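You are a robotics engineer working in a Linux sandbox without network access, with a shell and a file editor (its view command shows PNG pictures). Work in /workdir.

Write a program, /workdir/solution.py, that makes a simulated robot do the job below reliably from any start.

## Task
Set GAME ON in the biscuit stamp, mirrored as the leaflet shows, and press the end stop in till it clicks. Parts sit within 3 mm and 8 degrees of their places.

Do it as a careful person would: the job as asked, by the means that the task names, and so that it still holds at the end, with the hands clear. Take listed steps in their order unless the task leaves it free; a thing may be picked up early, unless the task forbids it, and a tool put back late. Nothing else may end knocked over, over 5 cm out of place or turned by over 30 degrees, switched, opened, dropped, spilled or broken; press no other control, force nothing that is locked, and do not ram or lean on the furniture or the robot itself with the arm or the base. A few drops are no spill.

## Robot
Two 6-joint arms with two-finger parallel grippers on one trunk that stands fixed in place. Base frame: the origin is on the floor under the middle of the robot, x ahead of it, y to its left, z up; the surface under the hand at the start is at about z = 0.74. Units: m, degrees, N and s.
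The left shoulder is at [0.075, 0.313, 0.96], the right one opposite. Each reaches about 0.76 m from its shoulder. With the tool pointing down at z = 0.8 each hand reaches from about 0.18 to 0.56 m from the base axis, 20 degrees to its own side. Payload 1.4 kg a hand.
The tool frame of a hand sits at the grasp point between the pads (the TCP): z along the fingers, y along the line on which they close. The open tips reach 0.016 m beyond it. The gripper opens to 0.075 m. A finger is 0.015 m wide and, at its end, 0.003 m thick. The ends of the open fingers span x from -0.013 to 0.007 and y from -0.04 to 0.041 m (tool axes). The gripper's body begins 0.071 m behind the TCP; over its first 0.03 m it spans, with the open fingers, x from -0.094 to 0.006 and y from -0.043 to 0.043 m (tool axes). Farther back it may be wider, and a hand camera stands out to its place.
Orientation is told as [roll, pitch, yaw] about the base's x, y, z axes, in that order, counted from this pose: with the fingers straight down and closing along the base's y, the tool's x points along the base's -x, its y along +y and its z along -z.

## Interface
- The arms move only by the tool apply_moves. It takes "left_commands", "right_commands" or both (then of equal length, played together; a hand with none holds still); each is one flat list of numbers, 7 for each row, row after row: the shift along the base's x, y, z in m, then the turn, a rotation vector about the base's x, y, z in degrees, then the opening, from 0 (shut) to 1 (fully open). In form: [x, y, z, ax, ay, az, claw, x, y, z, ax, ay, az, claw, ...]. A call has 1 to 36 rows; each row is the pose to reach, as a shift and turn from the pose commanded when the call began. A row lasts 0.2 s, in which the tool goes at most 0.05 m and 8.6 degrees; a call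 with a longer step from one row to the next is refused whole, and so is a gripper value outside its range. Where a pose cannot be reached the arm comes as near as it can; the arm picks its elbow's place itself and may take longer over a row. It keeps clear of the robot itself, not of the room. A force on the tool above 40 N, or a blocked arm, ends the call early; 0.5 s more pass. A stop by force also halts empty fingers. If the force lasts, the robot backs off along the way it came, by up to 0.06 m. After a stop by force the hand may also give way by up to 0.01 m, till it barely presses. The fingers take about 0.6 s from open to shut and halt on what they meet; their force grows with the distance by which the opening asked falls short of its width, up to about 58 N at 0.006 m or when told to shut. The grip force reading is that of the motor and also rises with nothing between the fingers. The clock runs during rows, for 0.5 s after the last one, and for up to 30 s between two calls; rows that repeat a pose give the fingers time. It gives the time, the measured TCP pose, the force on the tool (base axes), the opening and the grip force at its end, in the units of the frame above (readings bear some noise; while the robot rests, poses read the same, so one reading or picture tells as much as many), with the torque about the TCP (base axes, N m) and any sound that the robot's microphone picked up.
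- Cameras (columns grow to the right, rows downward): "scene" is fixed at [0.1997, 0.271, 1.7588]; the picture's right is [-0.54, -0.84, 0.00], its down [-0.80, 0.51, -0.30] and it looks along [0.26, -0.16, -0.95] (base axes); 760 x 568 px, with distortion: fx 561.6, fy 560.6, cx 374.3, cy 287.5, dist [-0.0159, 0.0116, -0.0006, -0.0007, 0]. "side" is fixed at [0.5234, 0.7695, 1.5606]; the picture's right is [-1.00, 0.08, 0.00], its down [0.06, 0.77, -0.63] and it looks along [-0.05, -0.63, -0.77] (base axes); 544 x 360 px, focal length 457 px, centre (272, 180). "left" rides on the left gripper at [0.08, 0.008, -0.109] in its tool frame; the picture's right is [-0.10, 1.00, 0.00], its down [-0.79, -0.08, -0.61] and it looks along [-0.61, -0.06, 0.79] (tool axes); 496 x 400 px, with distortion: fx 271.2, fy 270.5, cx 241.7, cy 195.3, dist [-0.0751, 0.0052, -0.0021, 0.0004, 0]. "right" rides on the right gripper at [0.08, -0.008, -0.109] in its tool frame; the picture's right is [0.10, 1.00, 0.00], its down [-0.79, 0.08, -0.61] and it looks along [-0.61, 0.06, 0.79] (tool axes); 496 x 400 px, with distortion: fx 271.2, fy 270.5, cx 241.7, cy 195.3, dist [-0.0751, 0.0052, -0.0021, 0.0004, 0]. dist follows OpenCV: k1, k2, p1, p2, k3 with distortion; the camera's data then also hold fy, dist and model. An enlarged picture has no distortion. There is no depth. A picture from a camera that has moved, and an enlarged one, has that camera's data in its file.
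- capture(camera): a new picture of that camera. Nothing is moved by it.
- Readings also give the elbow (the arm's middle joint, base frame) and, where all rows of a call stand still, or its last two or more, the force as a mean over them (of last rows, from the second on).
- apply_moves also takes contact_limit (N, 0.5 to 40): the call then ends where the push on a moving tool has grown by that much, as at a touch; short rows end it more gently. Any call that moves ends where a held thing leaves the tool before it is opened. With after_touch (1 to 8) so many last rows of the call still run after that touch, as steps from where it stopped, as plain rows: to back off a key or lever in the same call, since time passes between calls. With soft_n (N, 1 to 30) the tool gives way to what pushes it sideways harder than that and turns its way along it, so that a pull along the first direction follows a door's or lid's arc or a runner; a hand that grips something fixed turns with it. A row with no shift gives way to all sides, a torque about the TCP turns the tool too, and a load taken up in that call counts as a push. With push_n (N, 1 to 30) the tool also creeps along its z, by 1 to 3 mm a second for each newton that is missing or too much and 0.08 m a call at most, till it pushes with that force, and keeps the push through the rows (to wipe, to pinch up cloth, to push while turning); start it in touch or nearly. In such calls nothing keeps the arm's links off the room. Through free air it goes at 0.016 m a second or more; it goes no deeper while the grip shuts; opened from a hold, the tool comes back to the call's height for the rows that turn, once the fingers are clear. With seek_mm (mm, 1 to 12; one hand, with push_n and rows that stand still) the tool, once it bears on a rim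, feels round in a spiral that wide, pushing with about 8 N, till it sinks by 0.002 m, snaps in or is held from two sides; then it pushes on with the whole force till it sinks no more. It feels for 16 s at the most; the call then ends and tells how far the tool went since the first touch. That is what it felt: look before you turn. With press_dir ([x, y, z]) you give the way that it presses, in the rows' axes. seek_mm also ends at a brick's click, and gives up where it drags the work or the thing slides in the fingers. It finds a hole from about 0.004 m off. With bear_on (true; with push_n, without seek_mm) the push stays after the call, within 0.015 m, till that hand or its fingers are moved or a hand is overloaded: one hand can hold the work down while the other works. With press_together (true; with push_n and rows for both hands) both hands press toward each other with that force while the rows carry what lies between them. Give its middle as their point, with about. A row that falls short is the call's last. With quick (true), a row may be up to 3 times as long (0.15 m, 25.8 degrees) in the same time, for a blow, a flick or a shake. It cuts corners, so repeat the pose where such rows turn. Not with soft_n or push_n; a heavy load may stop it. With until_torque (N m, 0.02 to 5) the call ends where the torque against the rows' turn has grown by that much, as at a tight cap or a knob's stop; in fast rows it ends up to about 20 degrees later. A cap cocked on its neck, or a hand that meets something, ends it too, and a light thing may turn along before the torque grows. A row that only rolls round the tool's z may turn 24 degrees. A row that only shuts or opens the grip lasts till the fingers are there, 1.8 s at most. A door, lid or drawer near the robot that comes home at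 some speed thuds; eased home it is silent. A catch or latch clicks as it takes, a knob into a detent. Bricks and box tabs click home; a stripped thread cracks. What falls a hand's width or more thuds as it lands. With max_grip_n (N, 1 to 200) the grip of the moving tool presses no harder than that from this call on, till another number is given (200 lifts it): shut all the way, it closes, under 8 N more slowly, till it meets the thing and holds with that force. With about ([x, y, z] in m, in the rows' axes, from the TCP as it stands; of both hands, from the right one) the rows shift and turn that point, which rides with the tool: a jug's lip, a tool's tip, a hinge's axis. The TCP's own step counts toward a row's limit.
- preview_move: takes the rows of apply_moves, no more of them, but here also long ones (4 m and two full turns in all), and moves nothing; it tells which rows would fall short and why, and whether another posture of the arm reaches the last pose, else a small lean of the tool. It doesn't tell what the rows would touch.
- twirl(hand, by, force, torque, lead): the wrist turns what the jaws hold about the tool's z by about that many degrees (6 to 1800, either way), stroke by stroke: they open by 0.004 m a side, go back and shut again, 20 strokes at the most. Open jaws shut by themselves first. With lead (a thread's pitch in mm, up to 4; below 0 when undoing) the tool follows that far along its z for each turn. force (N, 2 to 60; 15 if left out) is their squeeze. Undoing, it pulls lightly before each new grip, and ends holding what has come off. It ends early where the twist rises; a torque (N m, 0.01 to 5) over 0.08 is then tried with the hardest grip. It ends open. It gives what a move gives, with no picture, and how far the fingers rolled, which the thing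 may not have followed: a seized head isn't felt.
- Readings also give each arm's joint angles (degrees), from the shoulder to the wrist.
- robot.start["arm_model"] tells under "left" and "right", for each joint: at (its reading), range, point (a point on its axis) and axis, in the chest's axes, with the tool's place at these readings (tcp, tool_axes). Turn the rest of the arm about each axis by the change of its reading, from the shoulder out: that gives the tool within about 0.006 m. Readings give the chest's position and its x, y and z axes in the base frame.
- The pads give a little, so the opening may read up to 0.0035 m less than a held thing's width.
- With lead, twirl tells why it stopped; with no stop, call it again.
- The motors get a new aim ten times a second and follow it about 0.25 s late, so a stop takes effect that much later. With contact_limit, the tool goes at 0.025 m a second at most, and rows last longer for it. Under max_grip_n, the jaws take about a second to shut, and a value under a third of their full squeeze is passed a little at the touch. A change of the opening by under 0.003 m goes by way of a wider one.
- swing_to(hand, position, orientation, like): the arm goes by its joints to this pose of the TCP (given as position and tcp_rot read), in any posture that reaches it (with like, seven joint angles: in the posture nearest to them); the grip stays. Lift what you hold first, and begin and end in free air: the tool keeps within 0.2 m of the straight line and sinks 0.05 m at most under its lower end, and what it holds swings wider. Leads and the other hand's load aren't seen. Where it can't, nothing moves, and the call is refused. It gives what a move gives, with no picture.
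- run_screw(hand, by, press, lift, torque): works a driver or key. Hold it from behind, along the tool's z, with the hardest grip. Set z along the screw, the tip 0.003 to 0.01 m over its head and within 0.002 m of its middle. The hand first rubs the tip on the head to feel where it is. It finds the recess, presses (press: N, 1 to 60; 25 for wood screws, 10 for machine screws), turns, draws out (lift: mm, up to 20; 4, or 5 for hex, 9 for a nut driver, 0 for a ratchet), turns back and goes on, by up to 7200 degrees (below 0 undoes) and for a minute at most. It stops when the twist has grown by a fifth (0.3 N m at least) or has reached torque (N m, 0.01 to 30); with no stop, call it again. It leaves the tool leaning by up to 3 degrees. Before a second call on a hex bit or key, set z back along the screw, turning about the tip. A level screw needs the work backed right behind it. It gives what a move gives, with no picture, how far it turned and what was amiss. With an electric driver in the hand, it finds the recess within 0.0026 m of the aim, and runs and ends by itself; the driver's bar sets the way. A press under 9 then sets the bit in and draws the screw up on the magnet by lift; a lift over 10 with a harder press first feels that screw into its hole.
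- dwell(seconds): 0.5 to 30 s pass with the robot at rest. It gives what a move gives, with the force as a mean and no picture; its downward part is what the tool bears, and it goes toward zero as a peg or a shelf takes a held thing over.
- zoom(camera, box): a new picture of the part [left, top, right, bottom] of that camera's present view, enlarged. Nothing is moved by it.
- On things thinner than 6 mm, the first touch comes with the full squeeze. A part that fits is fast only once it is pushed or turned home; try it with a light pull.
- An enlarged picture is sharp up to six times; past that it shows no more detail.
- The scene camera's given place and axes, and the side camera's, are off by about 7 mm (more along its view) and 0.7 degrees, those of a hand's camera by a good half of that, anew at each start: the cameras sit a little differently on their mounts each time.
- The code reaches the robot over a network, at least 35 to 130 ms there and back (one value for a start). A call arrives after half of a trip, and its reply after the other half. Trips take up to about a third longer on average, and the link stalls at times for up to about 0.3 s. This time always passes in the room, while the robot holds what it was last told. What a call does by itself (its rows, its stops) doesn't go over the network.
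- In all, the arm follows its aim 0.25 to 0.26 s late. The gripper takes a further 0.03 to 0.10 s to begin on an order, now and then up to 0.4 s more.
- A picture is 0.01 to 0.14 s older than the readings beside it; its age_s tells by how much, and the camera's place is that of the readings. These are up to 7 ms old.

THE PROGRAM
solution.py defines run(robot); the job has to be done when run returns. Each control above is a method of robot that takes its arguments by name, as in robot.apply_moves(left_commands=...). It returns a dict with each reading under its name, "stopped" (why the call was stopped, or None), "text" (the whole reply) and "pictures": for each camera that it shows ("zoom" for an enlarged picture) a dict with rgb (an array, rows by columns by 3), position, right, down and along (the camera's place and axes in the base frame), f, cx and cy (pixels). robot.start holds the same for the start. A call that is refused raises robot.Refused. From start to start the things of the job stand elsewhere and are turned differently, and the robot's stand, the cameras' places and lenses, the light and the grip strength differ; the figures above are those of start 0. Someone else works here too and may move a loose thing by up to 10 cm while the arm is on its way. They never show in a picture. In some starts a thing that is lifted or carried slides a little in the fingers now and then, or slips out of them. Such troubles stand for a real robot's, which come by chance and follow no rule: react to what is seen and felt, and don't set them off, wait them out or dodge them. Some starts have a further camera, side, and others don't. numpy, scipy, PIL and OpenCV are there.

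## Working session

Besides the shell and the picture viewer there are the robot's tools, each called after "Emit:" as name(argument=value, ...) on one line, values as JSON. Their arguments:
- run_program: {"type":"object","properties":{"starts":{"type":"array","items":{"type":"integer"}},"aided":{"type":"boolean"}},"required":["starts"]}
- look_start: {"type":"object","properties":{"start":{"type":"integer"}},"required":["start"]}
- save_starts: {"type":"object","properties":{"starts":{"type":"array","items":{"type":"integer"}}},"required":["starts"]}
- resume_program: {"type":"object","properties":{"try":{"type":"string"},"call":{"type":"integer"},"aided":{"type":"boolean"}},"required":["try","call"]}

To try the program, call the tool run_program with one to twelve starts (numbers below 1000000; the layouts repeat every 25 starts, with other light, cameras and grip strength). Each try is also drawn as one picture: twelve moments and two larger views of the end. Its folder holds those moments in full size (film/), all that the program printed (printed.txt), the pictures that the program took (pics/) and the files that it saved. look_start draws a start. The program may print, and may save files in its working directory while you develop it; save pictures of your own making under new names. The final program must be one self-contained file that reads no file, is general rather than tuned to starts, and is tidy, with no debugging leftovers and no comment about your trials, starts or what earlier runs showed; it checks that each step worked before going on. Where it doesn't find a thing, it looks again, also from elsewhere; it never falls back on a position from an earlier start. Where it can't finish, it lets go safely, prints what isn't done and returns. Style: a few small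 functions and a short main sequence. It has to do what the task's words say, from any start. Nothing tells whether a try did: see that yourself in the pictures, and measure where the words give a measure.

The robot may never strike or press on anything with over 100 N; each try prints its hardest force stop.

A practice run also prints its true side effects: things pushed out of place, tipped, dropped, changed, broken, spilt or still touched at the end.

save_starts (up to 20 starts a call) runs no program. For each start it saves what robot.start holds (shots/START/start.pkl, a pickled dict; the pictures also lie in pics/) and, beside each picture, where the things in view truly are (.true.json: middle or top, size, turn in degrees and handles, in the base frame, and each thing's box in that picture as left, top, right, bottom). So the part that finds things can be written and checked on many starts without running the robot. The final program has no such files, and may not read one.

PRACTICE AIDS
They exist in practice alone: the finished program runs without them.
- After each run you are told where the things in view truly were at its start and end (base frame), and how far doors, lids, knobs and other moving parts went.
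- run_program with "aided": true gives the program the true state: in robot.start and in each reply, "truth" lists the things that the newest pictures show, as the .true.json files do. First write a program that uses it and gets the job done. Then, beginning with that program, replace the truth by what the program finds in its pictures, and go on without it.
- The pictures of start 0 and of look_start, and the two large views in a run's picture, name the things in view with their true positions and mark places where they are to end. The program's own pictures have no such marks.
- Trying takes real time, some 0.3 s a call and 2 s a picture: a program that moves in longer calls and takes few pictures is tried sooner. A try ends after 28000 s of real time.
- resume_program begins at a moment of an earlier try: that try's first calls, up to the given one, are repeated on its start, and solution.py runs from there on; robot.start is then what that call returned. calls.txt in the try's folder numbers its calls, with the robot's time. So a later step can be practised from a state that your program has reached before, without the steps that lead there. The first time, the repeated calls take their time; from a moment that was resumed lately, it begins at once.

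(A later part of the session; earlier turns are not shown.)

Emit:
run_program(starts=[50,51,52,53,54,55,56,57,58,59,60,61], aided=true)

```text
start 50: the program ran to its end; ended at 1734 s after 816 calls; force stops 0; side effects: none; picture: runs/014_start50/film.png
truly, at the start (base frame, m): biscuit stamp middle [0.551, 0.072, 0.756], turned -96.0 degrees; purple letter tile middle [0.36, 0.064, 0.75], turned -64.0 degrees; blue letter tile middle [0.377, 0.3, 0.75], turned -41.0 degrees; blank tile middle [0.618, 0.424, 0.749], turned 49.0 degrees; green letter tile middle [0.448, 0.109, 0.75], turned -111.0 degrees; pink letter tile middle [0.58, 0.226, 0.754], turned 119.0 degrees; orange letter tile middle [0.463, -0.028, 0.75], turned -179.0 degrees; red letter tile middle [0.369, 0.372, 0.75], turned -130.0 degrees; end stop middle [0.41, -0.108, 0.749], turned 172.0 degrees; teal letter tile middle [0.568, 0.291, 0.754], turned -90.0 degrees; grey tile tray middle [0.568, 0.291, 0.745], turned -90.0 degrees; brown letter tile middle [0.521, -0.23, 0.754], turned -96.0 degrees; cream tile tray middle [0.554, -0.178, 0.745], turned -88.0 degrees
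truly, at the end (base frame, m): biscuit stamp middle [0.563, 0.025, 0.756], turned -104.0 degrees; purple letter tile middle [0.58, 0.095, 0.768], turned -104.0 degrees; blue letter tile middle [0.575, 0.075, 0.768], turned -104.0 degrees; blank tile middle [0.57, 0.056, 0.767], turned 76.0 degrees; green letter tile middle [0.566, 0.036, 0.768], turned -104.0 degrees; pink letter tile middle [0.56, 0.017, 0.768], turned -104.0 degrees; orange letter tile middle [0.556, -0.002, 0.768], turned -104.0 degrees; red letter tile middle [0.551, -0.022, 0.768], turned -104.0 degrees; end stop middle [0.546, -0.044, 0.767], turned -104.0 degrees; brown letter tile middle [0.521, -0.23, 0.754], turned -96.0 degrees; teal letter tile middle [0.569, 0.292, 0.754], turned -89.0 degrees; grey tile tray middle [0.569, 0.292, 0.745], turned -89.0 degrees; cream tile tray middle [0.554, -0.178, 0.745], turned -88.0 degrees
N: something may have been moved
N: it is held too low for the bay
stop: the stamp is not where it was seen
stop: the stamp is not where it was seen
stop: it is held too low for the bay
GAME ON is set and the end stop has clicked in.

start 51: the program ran to its end; ended at 1112 s after 567 calls; force stops 0; side effects: none; picture: runs/014_start51/film.png
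truly, at the start (base frame, m): biscuit stamp middle [0.408, 0.091, 0.756], turned -180.0 degrees; purple letter tile middle [0.547, -0.309, 0.75], turned 43.0 degrees; blue letter tile middle [0.451, 0.232, 0.75], turned 161.0 degrees; blank tile middle [0.617, 0.29, 0.753], turned 133.0 degrees; green letter tile middle [0.544, -0.056, 0.75], turned -107.0 degrees; pink letter tile middle [0.353, 0.157, 0.75], turned 152.0 degrees; orange letter tile middle [0.415, -0.181, 0.75], turned -68.0 degrees; red letter tile middle [0.528, 0.226, 0.754], turned 156.0 degrees; end stop middle [0.671, -0.304, 0.749], turned -84.0 degrees; brown letter tile middle [0.519, -0.22, 0.754], turned -98.0 degrees; cream tile tray middle [0.555, -0.17, 0.745], turned -90.0 degrees; teal letter tile middle [0.555, 0.3, 0.754], turned -90.0 degrees; grey tile tray middle [0.555, 0.3, 0.745], turned -90.0 degrees
truly, at the end (base frame, m): biscuit stamp middle [0.408, 0.089, 0.756], turned -179.0 degrees; purple letter tile middle [0.482, 0.091, 0.768], turned 1.0 degrees; blue letter tile middle [0.462, 0.091, 0.768], turned -179.0 degrees; blank tile middle [0.442, 0.091, 0.767], turned 2.0 degrees; green letter tile middle [0.422, 0.09, 0.768], turned -178.0 degrees; pink letter tile middle [0.402, 0.089, 0.768], turned -178.0 degrees; orange letter tile middle [0.382, 0.089, 0.768], turned -178.0 degrees; red letter tile middle [0.362, 0.089, 0.768], turned -178.0 degrees; end stop middle [0.337, 0.088, 0.767], turned 1.0 degrees; brown letter tile middle [0.519, -0.22, 0.754], turned -98.0 degrees; teal letter tile middle [0.555, 0.3, 0.754], turned -90.0 degrees; grey tile tray middle [0.555, 0.3, 0.745], turned -90.0 degrees; cream tile tray middle [0.555, -0.17, 0.745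], turned -90.0 degrees
GAME ON is set and the end stop has clicked in.

start 52: the program ran to its end; ended at 1144 s after 614 calls; force stops 0; side effects: none; picture: runs/014_start52/film.png
truly, at the start (base frame, m): biscuit stamp middle [0.446, 0.098, 0.756], turned -2.0 degrees; purple letter tile middle [0.456, -0.037, 0.75], turned -157.0 degrees; blue letter tile middle [0.539, -0.022, 0.75], turned 27.0 degrees; blank tile middle [0.571, 0.175, 0.749], turned -38.0 degrees; green letter tile middle [0.473, 0.019, 0.75], turned -138.0 degrees; pink letter tile middle [0.621, 0.362, 0.75], turned -157.0 degrees; orange letter tile middle [0.405, -0.099, 0.75], turned 90.0 degrees; red letter tile middle [0.351, 0.295, 0.75], turned 0.0 degrees; end stop middle [0.44, -0.149, 0.753], turned 9.0 degrees; brown letter tile middle [0.469, -0.22, 0.754], turned -98.0 degrees; cream tile tray middle [0.505, -0.17, 0.745], turned -90.0 degrees; teal letter tile middle [0.5, 0.306, 0.754], turned -93.0 degrees; grey tile tray middle [0.5, 0.306, 0.745], turned -93.0 degrees
truly, at the end (base frame, m): biscuit stamp middle [0.442, 0.099, 0.756], turned -1.0 degrees; purple letter tile middle [0.368, 0.1, 0.768], turned 179.0 degrees; blue letter tile middle [0.388, 0.1, 0.768], turned -1.0 degrees; blank tile middle [0.408, 0.099, 0.767], turned -1.0 degrees; green letter tile middle [0.428, 0.099, 0.768], turned -1.0 degrees; pink letter tile middle [0.448, 0.099, 0.768], turned -1.0 degrees; orange letter tile middle [0.468, 0.098, 0.768], turned -1.0 degrees; red letter tile middle [0.488, 0.098, 0.768], turned -1.0 degrees; end stop middle [0.512, 0.098, 0.767], turned -1.0 degrees; brown letter tile middle [0.469, -0.22, 0.754], turned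 -98.0 degrees; teal letter tile middle [0.5, 0.306, 0.754], turned -93.0 degrees; grey tile tray middle [0.5, 0.306, 0.745], turned -93.0 degrees; cream tile tray middle [0.505, -0.17, 0.745], turned -90.0 degrees
N: it is not where it was seen
GAME ON is set and the end stop has clicked in.

start 53: the program ran to its end; ended at 1247 s after 571 calls; force stops 0; side effects: none; picture: runs/014_start53/film.png
truly, at the start (base frame, m): biscuit stamp middle [0.496, -0.004, 0.756], turned -95.0 degrees; purple letter tile middle [0.647, -0.26, 0.75], turned 135.0 degrees; blue letter tile middle [0.482, 0.191, 0.754], turned -43.0 degrees; blank tile middle [0.423, 0.108, 0.749], turned 82.0 degrees; green letter tile middle [0.566, -0.014, 0.75], turned -174.0 degrees; pink letter tile middle [0.409, -0.047, 0.75], turned 6.0 degrees; orange letter tile middle [0.467, -0.226, 0.754], turned 67.0 degrees; red letter tile middle [0.488, 0.318, 0.754], turned 89.0 degrees; end stop middle [0.393, 0.01, 0.749], turned -178.0 degrees; brown letter tile middle [0.468, -0.271, 0.754], turned -96.0 degrees; teal letter tile middle [0.485, 0.252, 0.754], turned -87.0 degrees; cream tile tray middle [0.502, -0.22, 0.745], turned -88.0 degrees; grey tile tray middle [0.485, 0.252, 0.745], turned -87.0 degrees
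truly, at the end (base frame, m): biscuit stamp middle [0.495, -0.003, 0.756], turned -96.0 degrees; purple letter tile middle [0.502, 0.071, 0.768], turned 84.0 degrees; blue letter tile middle [0.5, 0.051, 0.768], turned -96.0 degrees; blank tile middle [0.498, 0.031, 0.767], turned 84.0 degrees; green letter tile middle [0.496, 0.011, 0.768], turned -96.0 degrees; pink letter tile middle [0.495, -0.009, 0.768], turned -96.0 degrees; orange letter tile middle [0.492, -0.029, 0.768], turned -96.0 degrees; red letter tile middle [0.49, -0.049, 0.768], turned -96.0 degrees; end stop middle [0.488, -0.073, 0.767], turned -95.0 degrees; brown letter tile middle [0.468, -0.271, 0.754], turned -96.0 degrees; teal letter tile middle [0.485, 0.252, 0.754], turned -87.0 degrees; grey tile tray middle [0.485, 0.252, 0.745], turned -87.0 degrees; cream tile tray middle [0.502, -0.22, 0.745], turned -88.0 degrees
O: it is not where it was seen
GAME ON is set and the end stop has clicked in.

start 54: the program ran to its end; ended at 1127 s after 462 calls; force stops 0; side effects: none; picture: runs/014_start54/film.png
truly, at the start (base frame, m): biscuit stamp middle [0.46, -0.051, 0.756], turned -93.0 degrees; purple letter tile middle [0.543, -0.128, 0.75], turned -87.0 degrees; blue letter tile middle [0.377, -0.109, 0.75], turned 97.0 degrees; blank tile middle [0.456, 0.24, 0.753], turned -30.0 degrees; green letter tile middle [0.593, -0.107, 0.75], turned -106.0 degrees; pink letter tile middle [0.45, 0.084, 0.75], turned 173.0 degrees; orange letter tile middle [0.369, 0.005, 0.75], turned 9.0 degrees; red letter tile middle [0.371, 0.196, 0.75], turned 52.0 degrees; end stop middle [0.463, -0.248, 0.753], turned -64.0 degrees; brown letter tile middle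 [0.469, -0.32, 0.754], turned -98.0 degrees; cream tile tray middle [0.505, -0.27, 0.745], turned -90.0 degrees; teal letter tile middle [0.511, 0.212, 0.754], turned -91.0 degrees; grey tile tray middle [0.511, 0.212, 0.745], turned -91.0 degrees
truly, at the end (base frame, m): biscuit stamp middle [0.455, -0.043, 0.756], turned -94.0 degrees; purple letter tile middle [0.461, 0.03, 0.768], turned -94.0 degrees; blue letter tile middle [0.459, 0.009, 0.768], turned 86.0 degrees; blank tile middle [0.451, -0.111, 0.77], turned 99.0 degrees; green letter tile middle [0.593, -0.107, 0.75], turned -106.0 degrees; pink letter tile middle [0.45, 0.084, 0.75], turned 173.0 degrees; orange letter tile middle [0.369, 0.005, 0.75], turned 9.0 degrees; red letter tile middle [0.371, 0.196, 0.75], turned 52.0 degrees; end stop middle [0.463, -0.248, 0.753], turned -64.0 degrees; brown letter tile middle [0.469, -0.32, 0.754], turned -98.0 degrees; cream tile tray middle [0.505, -0.27, 0.745], turned -90.0 degrees; teal letter tile middle [0.511, 0.212, 0.754], turned -91.0 degrees; grey tile tray middle [0.511, 0.212, 0.745], turned -91.0 degrees
blank: it is held too low for the bay
blank: the fingers did not get round it
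blank: the fingers did not get round it
blank: the fingers did not get round it
blank: the fingers did not get round it
blank: the fingers did not get round it
blank: the fingers did not get round it
blank: the fingers did not get round it
blank: it is not where it was seen
blank: it is not where it was seen
blank: it is not where it was seen
blank: it is not where it was seen
Not done: blank, E, M, A, G, stop

start 55: the program ran to its end; ended at 1095 s after 562 calls; force stops 0; side effects: none; picture: runs/014_start55/film.png
truly, at the start (base frame, m): biscuit stamp middle [0.48, -0.058, 0.756], turned 177.0 degrees; purple letter tile middle [0.592, -0.293, 0.754], turned 142.0 degrees; blue letter tile middle [0.334, 0.238, 0.75], turned -4.0 degrees; blank tile middle [0.574, 0.237, 0.753], turned -95.0 degrees; green letter tile middle [0.659, 0.012, 0.75], turned -155.0 degrees; pink letter tile middle [0.599, 0.04, 0.75], turned -176.0 degrees; orange letter tile middle [0.535, -0.265, 0.754], turned 51.0 degrees; red letter tile middle [0.452, 0.309, 0.75], turned 159.0 degrees; end stop middle [0.613, -0.242, 0.753], turned -166.0 degrees; brown letter tile middle [0.521, -0.329, 0.754], turned -90.0 degrees; cream tile tray middle [0.551, -0.275, 0.745], turned -82.0 degrees; teal letter tile middle [0.555, 0.2, 0.754], turned -90.0 degrees; grey tile tray middle [0.555, 0.2, 0.745], turned -90.0 degrees
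truly, at the end (base frame, m): biscuit stamp middle [0.481, -0.058, 0.756], turned 177.0 degrees; purple letter tile middle [0.555, -0.063, 0.768], turned 177.0 degrees; blue letter tile middle [0.535, -0.061, 0.768], turned -3.0 degrees; blank tile middle [0.515, -0.061, 0.767], turned 177.0 degrees; green letter tile middle [0.495, -0.059, 0.768], turned 177.0 degrees; pink letter tile middle [0.475, -0.058, 0.768], turned 177.0 degrees; orange letter tile middle [0.455, -0.057, 0.768], turned 177.0 degrees; red letter tile middle [0.435, -0.056, 0.768], turned 177.0 degrees; end stop middle [0.411, -0.054, 0.767], turned 177.0 degrees; brown letter tile middle [0.521, -0.329, 0.754], turned -90.0 degrees; cream tile tray middle [0.551, -0.275, 0.745], turned -82.0 degrees; teal letter tile middle [0.555, 0.2, 0.754], turned -90.0 degrees; grey tile tray middle [0.555, 0.2, 0.745], turned -90.0 degrees
GAME ON is set and the end stop has clicked in.

start 56: the program ran to its end; ended at 1066 s after 570 calls; force stops 0; side effects: none; picture: runs/014_start56/film.png
truly, at the start (base frame, m): biscuit stamp middle [0.491, -0.082, 0.756], turned 157.0 degrees; purple letter tile middle [0.571, 0.03, 0.75], turned -172.0 degrees; blue letter tile middle [0.572, 0.203, 0.754], turned 7.0 degrees; blank tile middle [0.339, 0.163, 0.749], turned 23.0 degrees; green letter tile middle [0.453, -0.246, 0.754], turned -13.0 degrees; pink letter tile middle [0.447, 0.31, 0.75], turned 105.0 degrees; orange letter tile middle [0.471, -0.406, 0.75], turned 106.0 degrees; red letter tile middle [0.501, 0.016, 0.75], turned -157.0 degrees; end stop middle [0.387, 0.055, 0.749], turned 121.0 degrees; brown letter tile middle [0.469, -0.32, 0.754],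 turned -98.0 degrees; cream tile tray middle [0.505, -0.27, 0.745], turned -90.0 degrees; teal letter tile middle [0.505, 0.2, 0.754], turned -90.0 degrees; grey tile tray middle [0.505, 0.2, 0.745], turned -90.0 degrees; folded blue t-shirt middle [0.492, 0.721, 0.771], turned -89.0 degrees; folded navy t-shirt middle [0.495, 0.725, 0.75], turned -91.0 degrees
truly, at the end (base frame, m): biscuit stamp middle [0.49, -0.083, 0.756], turned 156.0 degrees; purple letter tile middle [0.557, -0.113, 0.768], turned 156.0 degrees; blue letter tile middle [0.539, -0.105, 0.768], turned -24.0 degrees; blank tile middle [0.521, -0.096, 0.767], turned -24.0 degrees; green letter tile middle [0.502, -0.088, 0.768], turned 156.0 degrees; pink letter tile middle [0.484, -0.081, 0.768], turned 156.0 degrees; orange letter tile middle [0.466, -0.072, 0.768], turned 156.0 degrees; red letter tile middle [0.447, -0.064, 0.768], turned 156.0 degrees; end stop middle [0.425, -0.054, 0.767], turned -23.0 degrees; brown letter tile middle [0.469, -0.32, 0.754], turned -98.0 degrees; cream tile tray middle [0.505, -0.27, 0.745], turned -90.0 degrees; teal letter tile middle [0.505, 0.2, 0.754], turned -90.0 degrees; grey tile tray middle [0.505, 0.2, 0.745], turned -90.0 degrees
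M: it is held too low for the bay
M: it is not where it was seen
GAME ON is set and the end stop has clicked in.

start 57: the program ran to its end; ended at 1446 s after 722 calls; force stops 0; side effects: none; picture: runs/014_start57/film.png
truly, at the start (base frame, m): biscuit stamp middle [0.556, -0.006, 0.756], turned -172.0 degrees; purple letter tile middle [0.525, 0.178, 0.75], turned -22.0 degrees; blue letter tile middle [0.393, 0.246, 0.75], turned -158.0 degrees; blank tile middle [0.623, 0.152, 0.749], turned -114.0 degrees; green letter tile middle [0.564, -0.299, 0.75], turned -3.0 degrees; pink letter tile middle [0.416, 0.363, 0.75], turned 149.0 degrees; orange letter tile middle [0.422, -0.082, 0.75], turned -1.0 degrees; red letter tile middle [0.438, 0.287, 0.75], turned 169.0 degrees; end stop middle [0.564, -0.105, 0.753], turned -133.0 degrees; brown letter tile middle [0.519, -0.22, 0.754], turned -98.0 degrees; cream tile tray middle [0.555, -0.17, 0.745], turned -90.0 degrees; teal letter tile middle [0.557, 0.31, 0.754], turned -90.0 degrees; grey tile tray middle [0.557, 0.31, 0.745], turned -90.0 degrees
truly, at the end (base frame, m): biscuit stamp middle [0.56, -0.005, 0.756], turned -172.0 degrees; purple letter tile middle [0.633, 0.005, 0.768], turned 8.0 degrees; blue letter tile middle [0.613, 0.001, 0.768], turned -172.0 degrees; blank tile middle [0.593, -0.001, 0.767], turned -172.0 degrees; green letter tile middle [0.573, -0.003, 0.768], turned -172.0 degrees; pink letter tile middle [0.553, -0.006, 0.768], turned -172.0 degrees; orange letter tile middle [0.534, -0.009, 0.768], turned -172.0 degrees; red letter tile middle [0.514, -0.011, 0.768], turned -172.0 degrees; end stop middle [0.489, -0.014, 0.767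], turned -172.0 degrees; brown letter tile middle [0.519, -0.22, 0.754], turned -98.0 degrees; teal letter tile middle [0.557, 0.31, 0.754], turned -90.0 degrees; grey tile tray middle [0.557, 0.31, 0.745], turned -90.0 degrees; cream tile tray middle [0.555, -0.17, 0.745], turned -90.0 degrees
N: the left arm stopped: stopped in row 3 (left hand): the held thing left the tool; the commanded pose is now the measured one
E: it did not go into the bay
GAME ON is set and the end stop has clicked in.

start 58: the program ran to its end; ended at 1105 s after 597 calls; force stops 0; side effects: none; picture: runs/014_start58/film.png
truly, at the start (base frame, m): biscuit stamp middle [0.362, 0.077, 0.756], turned -24.0 degrees; purple letter tile middle [0.408, -0.022, 0.75], turned -14.0 degrees; blue letter tile middle [0.554, 0.438, 0.75], turned -170.0 degrees; blank tile middle [0.596, 0.303, 0.753], turned 165.0 degrees; green letter tile middle [0.524, -0.302, 0.75], turned -176.0 degrees; pink letter tile middle [0.378, 0.405, 0.75], turned 6.0 degrees; orange letter tile middle [0.58, 0.008, 0.75], turned 36.0 degrees; red letter tile middle [0.454, 0.438, 0.75], turned 141.0 degrees; end stop middle [0.536, 0.115, 0.749], turned 167.0 degrees; teal letter tile middle [0.529, 0.296, 0.754], turned -95.0 degrees; grey tile tray middle [0.529, 0.296, 0.745], turned -95.0 degrees; brown letter tile middle [0.469, -0.22, 0.754], turned -98.0 degrees; cream tile tray middle [0.505, -0.17, 0.745], turned -90.0 degrees; stamp leaflet middle [0.762, 0.099, 0.873], turned -97.0 degrees
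truly, at the end (base frame, m): biscuit stamp middle [0.362, 0.075, 0.756], turned -24.0 degrees; purple letter tile middle [0.295, 0.106, 0.768], turned -24.0 degrees; blue letter tile middle [0.313, 0.097, 0.768], turned 156.0 degrees; blank tile middle [0.331, 0.089, 0.767], turned 155.0 degrees; green letter tile middle [0.35, 0.081, 0.768], turned -24.0 degrees; pink letter tile middle [0.368, 0.073, 0.768], turned -24.0 degrees; orange letter tile middle [0.386, 0.064, 0.768], turned -24.0 degrees; red letter tile middle [0.404, 0.056, 0.768], turned -24.0 degrees; end stop middle [0.427, 0.046, 0.767], turned 155.0 degrees; brown letter tile middle [0.469, -0.22, 0.754], turned -98.0 degrees; teal letter tile middle [0.529, 0.296, 0.754], turned -95.0 degrees; grey tile tray middle [0.529, 0.296, 0.745], turned -95.0 degrees; cream tile tray middle [0.505, -0.17, 0.745], turned -90.0 degrees
GAME ON is set and the end stop has clicked in.

start 59: the program ran to its end; ended at 1207 s after 535 calls; force stops 0; side effects: none; picture: runs/014_start59/film.png
truly, at the start (base frame, m): biscuit stamp middle [0.493, 0.106, 0.756], turned -88.0 degrees; purple letter tile middle [0.59, -0.244, 0.75], turned 133.0 degrees; blue letter tile middle [0.36, 0.411, 0.75], turned 156.0 degrees; blank tile middle [0.614, 0.141, 0.749], turned 0.0 degrees; green letter tile middle [0.494, -0.053, 0.754], turned -170.0 degrees; pink letter tile middle [0.601, 0.084, 0.75], turned -99.0 degrees; orange letter tile middle [0.606, -0.106, 0.75], turned -172.0 degrees; red letter tile middle [0.339, 0.223, 0.75], turned -137.0 degrees; end stop middle [0.413, 0.014, 0.749], turned -75.0 degrees; teal letter tile middle [0.503, 0.367, 0.754], turned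 -86.0 degrees; grey tile tray middle [0.503, 0.367, 0.745], turned -86.0 degrees; brown letter tile middle [0.469, -0.17, 0.754], turned -98.0 degrees; cream tile tray middle [0.505, -0.12, 0.745], turned -90.0 degrees; stamp leaflet middle [0.756, 0.181, 0.873], turned -85.0 degrees
truly, at the end (base frame, m): biscuit stamp middle [0.493, 0.104, 0.756], turned -86.0 degrees; purple letter tile middle [0.488, 0.176, 0.768], turned 95.0 degrees; blue letter tile middle [0.489, 0.156, 0.768], turned 94.0 degrees; blank tile middle [0.497, 0.036, 0.767], turned 94.0 degrees; green letter tile middle [0.494, -0.053, 0.754], turned -170.0 degrees; pink letter tile middle [0.601, 0.084, 0.75], turned -99.0 degrees; orange letter tile middle [0.606, -0.106, 0.75], turned -172.0 degrees; red letter tile middle [0.339, 0.223, 0.75], turned -137.0 degrees; end stop middle [0.413, 0.014, 0.749], turned -75.0 degrees; teal letter tile middle [0.503, 0.367, 0.754], turned -86.0 degrees; brown letter tile middle [0.469, -0.17, 0.754], turned -98.0 degrees; grey tile tray middle [0.503, 0.367, 0.745], turned -86.0 degrees; cream tile tray middle [0.505, -0.12, 0.745], turned -90.0 degrees
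blank: the fingers did not get round it
blank: the fingers did not get round it
blank: the fingers did not get round it
blank: the fingers did not get round it
blank: the fingers did not get round it
blank: the fingers did not get round it
blank: the fingers did not get round it
blank: the fingers did not get round it
blank: the fingers did not get round it
blank: the fingers did not get round it
blank: the fingers did not get round it
blank: the fingers did not get round it
blank: the fingers did not get round it
Not done: blank, E, M, A, G, stop

start 60: the program ran to its end; ended at 1418 s after 711 calls; force stops 0; side effects: none; picture: runs/014_start60/film.png
truly, at the start (base frame, m): biscuit stamp middle [0.374, 0.003, 0.756], turned 161.0 degrees; purple letter tile middle [0.453, -0.218, 0.754], turned 98.0 degrees; blue letter tile middle [0.584, 0.063, 0.75], turned 139.0 degrees; blank tile middle [0.421, 0.384, 0.749], turned -155.0 degrees; green letter tile middle [0.517, -0.342, 0.75], turned 167.0 degrees; pink letter tile middle [0.53, 0.046, 0.75], turned 90.0 degrees; orange letter tile middle [0.511, -0.18, 0.754], turned 167.0 degrees; red letter tile middle [0.372, 0.282, 0.75], turned -45.0 degrees; end stop middle [0.381, -0.109, 0.749], turned -88.0 degrees; teal letter tile middle [0.506, 0.241, 0.754], turned -88.0 degrees; grey tile tray middle [0.506, 0.241, 0.745], turned -88.0 degrees; brown letter tile middle [0.475, -0.265, 0.754], turned -98.0 degrees; cream tile tray middle [0.511, -0.215, 0.745], turned -90.0 degrees
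truly, at the end (base frame, m): biscuit stamp middle [0.374, 0.006, 0.756], turned 160.0 degrees; purple letter tile middle [0.443, -0.02, 0.768], turned -20.0 degrees; blue letter tile middle [0.424, -0.012, 0.768], turned 160.0 degrees; blank tile middle [0.405, -0.006, 0.767], turned -20.0 degrees; green letter tile middle [0.386, 0.001, 0.768], turned 160.0 degrees; pink letter tile middle [0.368, 0.008, 0.768], turned 160.0 degrees; orange letter tile middle [0.349, 0.015, 0.768], turned 160.0 degrees; red letter tile middle [0.33, 0.023, 0.768], turned 159.0 degrees; end stop middle [0.307, 0.031, 0.767], turned 157.0 degrees; brown letter tile middle [0.475, -0.265, 0.754], turned -98.0 degrees; teal letter tile middle [0.506, 0.241, 0.754], turned -88.0 degrees; grey tile tray middle [0.506, 0.241, 0.745], turned -88.0 degrees; cream tile tray middle [0.511, -0.215, 0.745], turned -90.0 degrees
O: something may have been moved
blank: it is held too low for the bay
blank: it is not where it was seen
GAME ON is set and the end stop has clicked in.

start 61: the program ran to its end; ended at 1076 s after 545 calls; force stops 0; side effects: none; picture: runs/014_start61/film.png
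truly, at the start (base frame, m): biscuit stamp middle [0.436, -0.046, 0.756], turned -177.0 degrees; purple letter tile middle [0.495, -0.411, 0.75], turned -12.0 degrees; blue letter tile middle [0.494, 0.079, 0.75], turned -110.0 degrees; blank tile middle [0.312, 0.137, 0.749], turned -87.0 degrees; green letter tile middle [0.356, -0.213, 0.75], turned 175.0 degrees; pink letter tile middle [0.315, 0.023, 0.75], turned -94.0 degrees; orange letter tile middle [0.579, -0.017, 0.75], turned -42.0 degrees; red letter tile middle [0.493, 0.275, 0.754], turned 66.0 degrees; end stop middle [0.552, -0.283, 0.753], turned 119.0 degrees; brown letter tile middle [0.469, -0.32, 0.754], turned -98.0 degrees; cream tile tray middle [0.505, -0.27, 0.745], turned -90.0 degrees; teal letter tile middle [0.509, 0.208, 0.754], turned -87.0 degrees; grey tile tray middle [0.509, 0.208, 0.745], turned -87.0 degrees
truly, at the end (base frame, m): biscuit stamp middle [0.436, -0.046, 0.756], turned -178.0 degrees; purple letter tile middle [0.51, -0.042, 0.768], turned -178.0 degrees; blue letter tile middle [0.49, -0.043, 0.768], turned 2.0 degrees; blank tile middle [0.47, -0.044, 0.767], turned 2.0 degrees; green letter tile middle [0.45, -0.045, 0.768], turned -178.0 degrees; pink letter tile middle [0.43, -0.046, 0.768], turned -178.0 degrees; orange letter tile middle [0.41, -0.046, 0.768], turned -178.0 degrees; red letter tile middle [0.39, -0.048, 0.768], turned -178.0 degrees; end stop middle [0.366, -0.049, 0.767], turned -177.0 degrees; brown letter tile middle [0.469, -0.32, 0.754], turned -98.0 degrees; cream tile tray middle [0.505, -0.27, 0.745], turned -90.0 degrees; teal letter tile middle [0.509, 0.208, 0.754], turned -87.0 degrees; grey tile tray middle [0.509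, 0.208, 0.745], turned -87.0 degrees
GAME ON is set and the end stop has clicked in.
```

```bash
cd /workdir; export OMP_NUM_THREADS=1; for s in 54 59; do python3 lg.py 014_start$s tile fallen off plan SETBACK see_held miss gap closing see_tile | awk '/off blank/{f=1} f' | cut -c1-150 | head -42; echo; done
```

```text
146 off blank [-258.3 -19.2 -16.0 0.4 0.2 -116.8]
146 plan blank 2.08 left <-0.0 -0.6 27.3|180.0 -0.0 90.0> 0.00 <300.0 20.0 740.0|0.0 -0.0 40.0> False
148 see_tile blank 0.88 <452.8 239.0 739.5|0.3 -0.6 148.3> <4.1 -3.6 85.2|-179.9 0.9 92.5> 0.75
150 see_tile blank 1.00 <454.2 239.8 739.6|0.4 -1.1 148.5> <-1.2 0.2 48.5|180.0 0.5 89.5> 0.86
155 closing <0.7 -1.4 27.2|-179.8 -0.9 89.6> <1.0 0.0 26.8|180.0 -0.0 90.0>
156 gap 19.50 20.00
158 see_held blank 0.86 <1.4 -0.1 26.5|-179.9 -0.1 89.9> [0.8 -0.1 -0.7 0.1 0.1 -0.1]
168 tile scene blank 1.91 <295.7 16.1 741.1|-0.1 0.1 41.5>
168 off blank [-38.8 -161.7 -17.4 0.0 -0.7 134.1]
168 plan blank 0.07 right <-0.4 0.0 25.4|180.0 5.0 180.0> 0.00 <450.8 -134.4 760.4|0.5 -0.1 87.4> True
171 see_tile blank 0.97 <302.9 27.5 740.4|0.3 0.5 42.3> <5.9 -2.8 80.7|-179.6 -5.5 178.9> 0.72
173 see_tile blank 0.62 <305.0 26.6 740.8|0.4 0.6 42.0> <2.1 -1.9 47.2|180.0 -4.8 -179.7> 0.84
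179 closing <1.7 0.2 25.4|-179.9 -4.5 179.9> <2.4 0.0 27.2|180.0 -5.0 180.0>
180 gap 21.50 22.00
182 see_held blank 0.67 <0.2 0.0 25.0|180.0 -5.1 180.0> [-1.6 0.0 -0.4 0.0 0.1 -0.0]
186 see_held blank 0.62 <0.2 0.0 25.0|180.0 -5.1 180.0> [-0.0 0.0 0.0 0.0 0.0 0.0]
186 miss [-0.2 -1.0 17.9 -0.1 0.3 0.5] 21.37
189 see_held blank 0.63 <0.2 0.0 25.0|180.0 -5.1 180.0> [0.0 -0.0 0.0 0.0 0.0 0.0]
189 miss [-0.2 0.8 7.8 -0.2 0.1 -0.1] 11.26
192 miss [-1.0 2.5 4.1 -0.2 0.2 -0.2] 7.62
196 see_held blank 0.63 <0.2 0.0 25.0|180.0 -5.1 180.0> [-0.0 0.0 0.0 0.0 0.0 0.0]
196 miss [0.8 1.2 7.4 -0.2 0.3 -0.5] 10.89
199 miss [-2.0 1.9 3.6 -0.5 0.9 0.7] 7.13
203 see_held blank 0.64 <0.8 -0.1 21.8|180.0 6.4 179.9> [0.5 -0.2 -3.1 0.0 -11.5 -0.1]
203 SETBACK blank it is held too low for the bay
207 off blank [-8.5 -449.6 -761.1 0.4 -0.5 92.6]
207 plan blank 2.42 right <3.2 0.1 21.6|180.0 -6.4 179.9> 0.00 <300.0 20.0 740.0|0.0 -0.0 -40.0> False
218 tile scene blank 2.06 <300.4 18.4 741.8|-0.3 0.1 -40.8>
218 off blank [-41.3 -157.1 -16.7 0.2 -0.3 51.9]
218 plan blank 0.37 right <0.0 0.7 26.9|180.0 5.0 -90.0> 0.00 <450.8 -134.4 760.4|-0.5 0.0 -92.6> True
221 see_tile blank 1.00 <307.7 30.2 739.9|-0.4 0.6 -40.0> <4.9 1.0 82.0|175.2 -0.5 -90.4> 0.77
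223 see_tile blank 1.00 <309.4 29.5 740.4|-0.5 0.6 -40.2> <3.3 0.1 49.0|175.1 -0.3 -89.9> 0.86
226 closing <2.8 0.2 26.8|175.4 -0.3 -90.0> <2.4 0.0 27.2|175.0 -0.0 -90.0>
227 gap 19.80 20.00
229 see_held blank 0.80 <1.4 0.1 25.6|174.7 -0.0 -89.9> [-1.6 0.1 -1.2 -0.0 0.3 0.1]
233 see_held blank 0.76 <1.4 0.1 25.6|174.7 -0.0 -89.9> [0.0 0.0 -0.0 0.0 0.0 0.0]
233 miss [1.2 -1.0 17.0 -0.2 -0.2 -0.2] 20.51
238 see_held blank 0.77 <1.4 0.1 25.6|174.7 -0.0 -89.9> [0.0 0.0 -0.0 0.0 0.0 0.0]
238 miss [-0.2 0.9 8.1 -0.3 -0.2 0.2] 11.58
241 miss [-0.5 -0.2 5.8 -0.7 -0.2 -0.3] 9.25
244 miss [0.1 0.2 -3.1 -1.1 -0.4 0.7] 0.36
251 tile scene blank 1.14 <448.7 -139.0 756.9|-0.6 0.1 -93.3>

151 off blank [0.4 124.7 -20.1 0.3 -0.2 88.4]
151 plan blank 2.25 left <-5.4 0.0 27.4|180.0 30.0 180.0> 0.00 <495.7 39.0 760.5|0.1 -0.0 -88.6> True
154 see_tile blank 0.99 <620.1 133.5 743.2|-0.4 -1.2 0.8> <34.2 0.4 76.9|-179.8 -29.4 178.7> 0.83
156 see_tile blank 1.00 <619.7 137.4 744.0|-0.3 -1.4 1.5> <17.7 1.7 42.3|-179.9 -29.2 179.3> 0.91
158 closing <9.0 -0.4 26.4|179.5 -30.0 -179.6> <9.8 0.0 26.3|180.0 -30.0 180.0>
159 gap 21.40 22.00
161 see_held blank 0.79 <9.0 -0.2 24.8|179.9 -29.5 180.0> [-0.0 -0.2 -1.6 0.1 -0.5 -0.0]
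165 see_held blank 0.78 <9.0 -0.2 24.8|179.9 -29.5 180.0> [0.0 -0.0 -0.0 0.0 0.0 0.0]
165 miss [0.2 1.0 20.9 -0.0 -0.1 -0.4] 24.36
167 see_held blank 0.78 <9.0 -0.2 24.8|179.9 -29.5 180.0> [-0.0 -0.0 -0.0 0.0 0.0 0.0]
167 miss [-0.2 0.1 7.4 -0.5 0.3 -0.2] 10.87
170 miss [-0.4 -1.2 2.0 -1.2 0.5 0.1] 5.46
173 miss [0.8 -0.0 2.0 -1.2 0.2 0.8] 5.49
176 miss [-0.3 0.1 -2.0 -0.5 0.4 -0.2] 1.50
183 tile scene blank 1.01 <496.3 34.8 757.1|0.1 -0.1 -88.9>
184 tile scene blank 0.68 <290.1 392.8 740.1|-0.0 -0.0 12.0>
185 tile scene blank 0.52 <276.8 -291.7 740.2|0.0 -0.1 109.6>
186 tile scene blank 0.40 <710.0 82.0 740.0|0.0 -0.0 0.0>
187 tile scene blank 0.40 <710.0 242.0 740.0|0.0 -0.0 0.0>
187 fallen scene blank 1.11 <483.7 32.7 779.7|107.2 -7.7 91.4>
187 fallen scene blank 0.70 <290.4 380.4 754.9|100.8 9.2 -172.3>
187 fallen scene blank 0.38 <275.8 -302.5 750.1|-133.3 79.0 -22.6>
187 fallen scene blank 0.42 <705.1 74.1 750.0|-0.4 86.8 100.2>
187 fallen scene blank 0.29 <702.0 245.0 757.7|168.9 -1.9 88.1>
187 off blank [110.3 -12.1 22.6 -6.9 -139.8 -103.0]
187 plan blank 21.10 left <3.3 12.2 5.4|0.0 60.0 -105.0> -0.26 <350.0 -80.0 740.0|0.0 -0.0 0.0> False
190 see_tile blank 0.48 <490.5 26.5 769.7|107.3 -6.2 95.6> <18.9 12.8 78.2|-59.1 12.4 93.2> 0.64
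192 see_tile blank 0.62 <492.7 29.2 767.5|107.4 -5.8 95.0> <11.2 2.5 28.9|-60.0 12.1 97.9> 0.75
194 see_tile blank 0.52 <493.2 29.3 766.8|107.5 -5.6 94.3> <14.4 2.5 26.2|-59.2 12.4 98.0> 0.76
200 closing <12.2 1.0 15.7|-59.4 12.6 97.4> <11.0 -0.0 8.2|-59.1 13.0 97.6>
200 SETBACK blank the fingers did not get round it
205 tile scene blank 1.47 <483.7 39.2 779.6|107.0 -7.6 93.5>
205 fallen scene blank 0.99 <483.8 32.7 779.7|107.2 -7.5 91.4>
205 off blank [103.7 -12.1 22.5 -4.3 -138.9 -102.4]
205 plan blank 22.08 left <3.3 12.2 5.4|0.0 60.0 -105.0> -0.26 <340.0 0.0 740.0|0.0 -0.0 0.0> False
208 see_tile blank 0.42 <490.7 26.6 769.3|107.4 -4.3 94.0> <25.5 0.6 64.1|-58.8 9.9 96.6> 0.68
210 see_tile blank 0.64 <493.2 29.1 767.5|107.5 -3.9 93.7> <13.7 7.3 32.3|-58.8 12.6 97.8> 0.75
213 see_tile blank 0.45 <492.8 29.1 767.4|107.4 -3.7 94.7> <14.0 2.4 23.9|-59.6 13.0 96.7> 0.78
219 closing <12.8 1.3 15.9|-59.8 13.3 97.6> <11.0 -0.0 8.2|-59.1 13.0 97.6>
219 SETBACK blank the fingers did not get round it
224 tile scene blank 1.49 <483.9 38.8 779.5|106.8 -7.5 93.7>
224 fallen scene blank 1.12 <484.0 32.4 779.7|107.0 -7.6 91.4>
```

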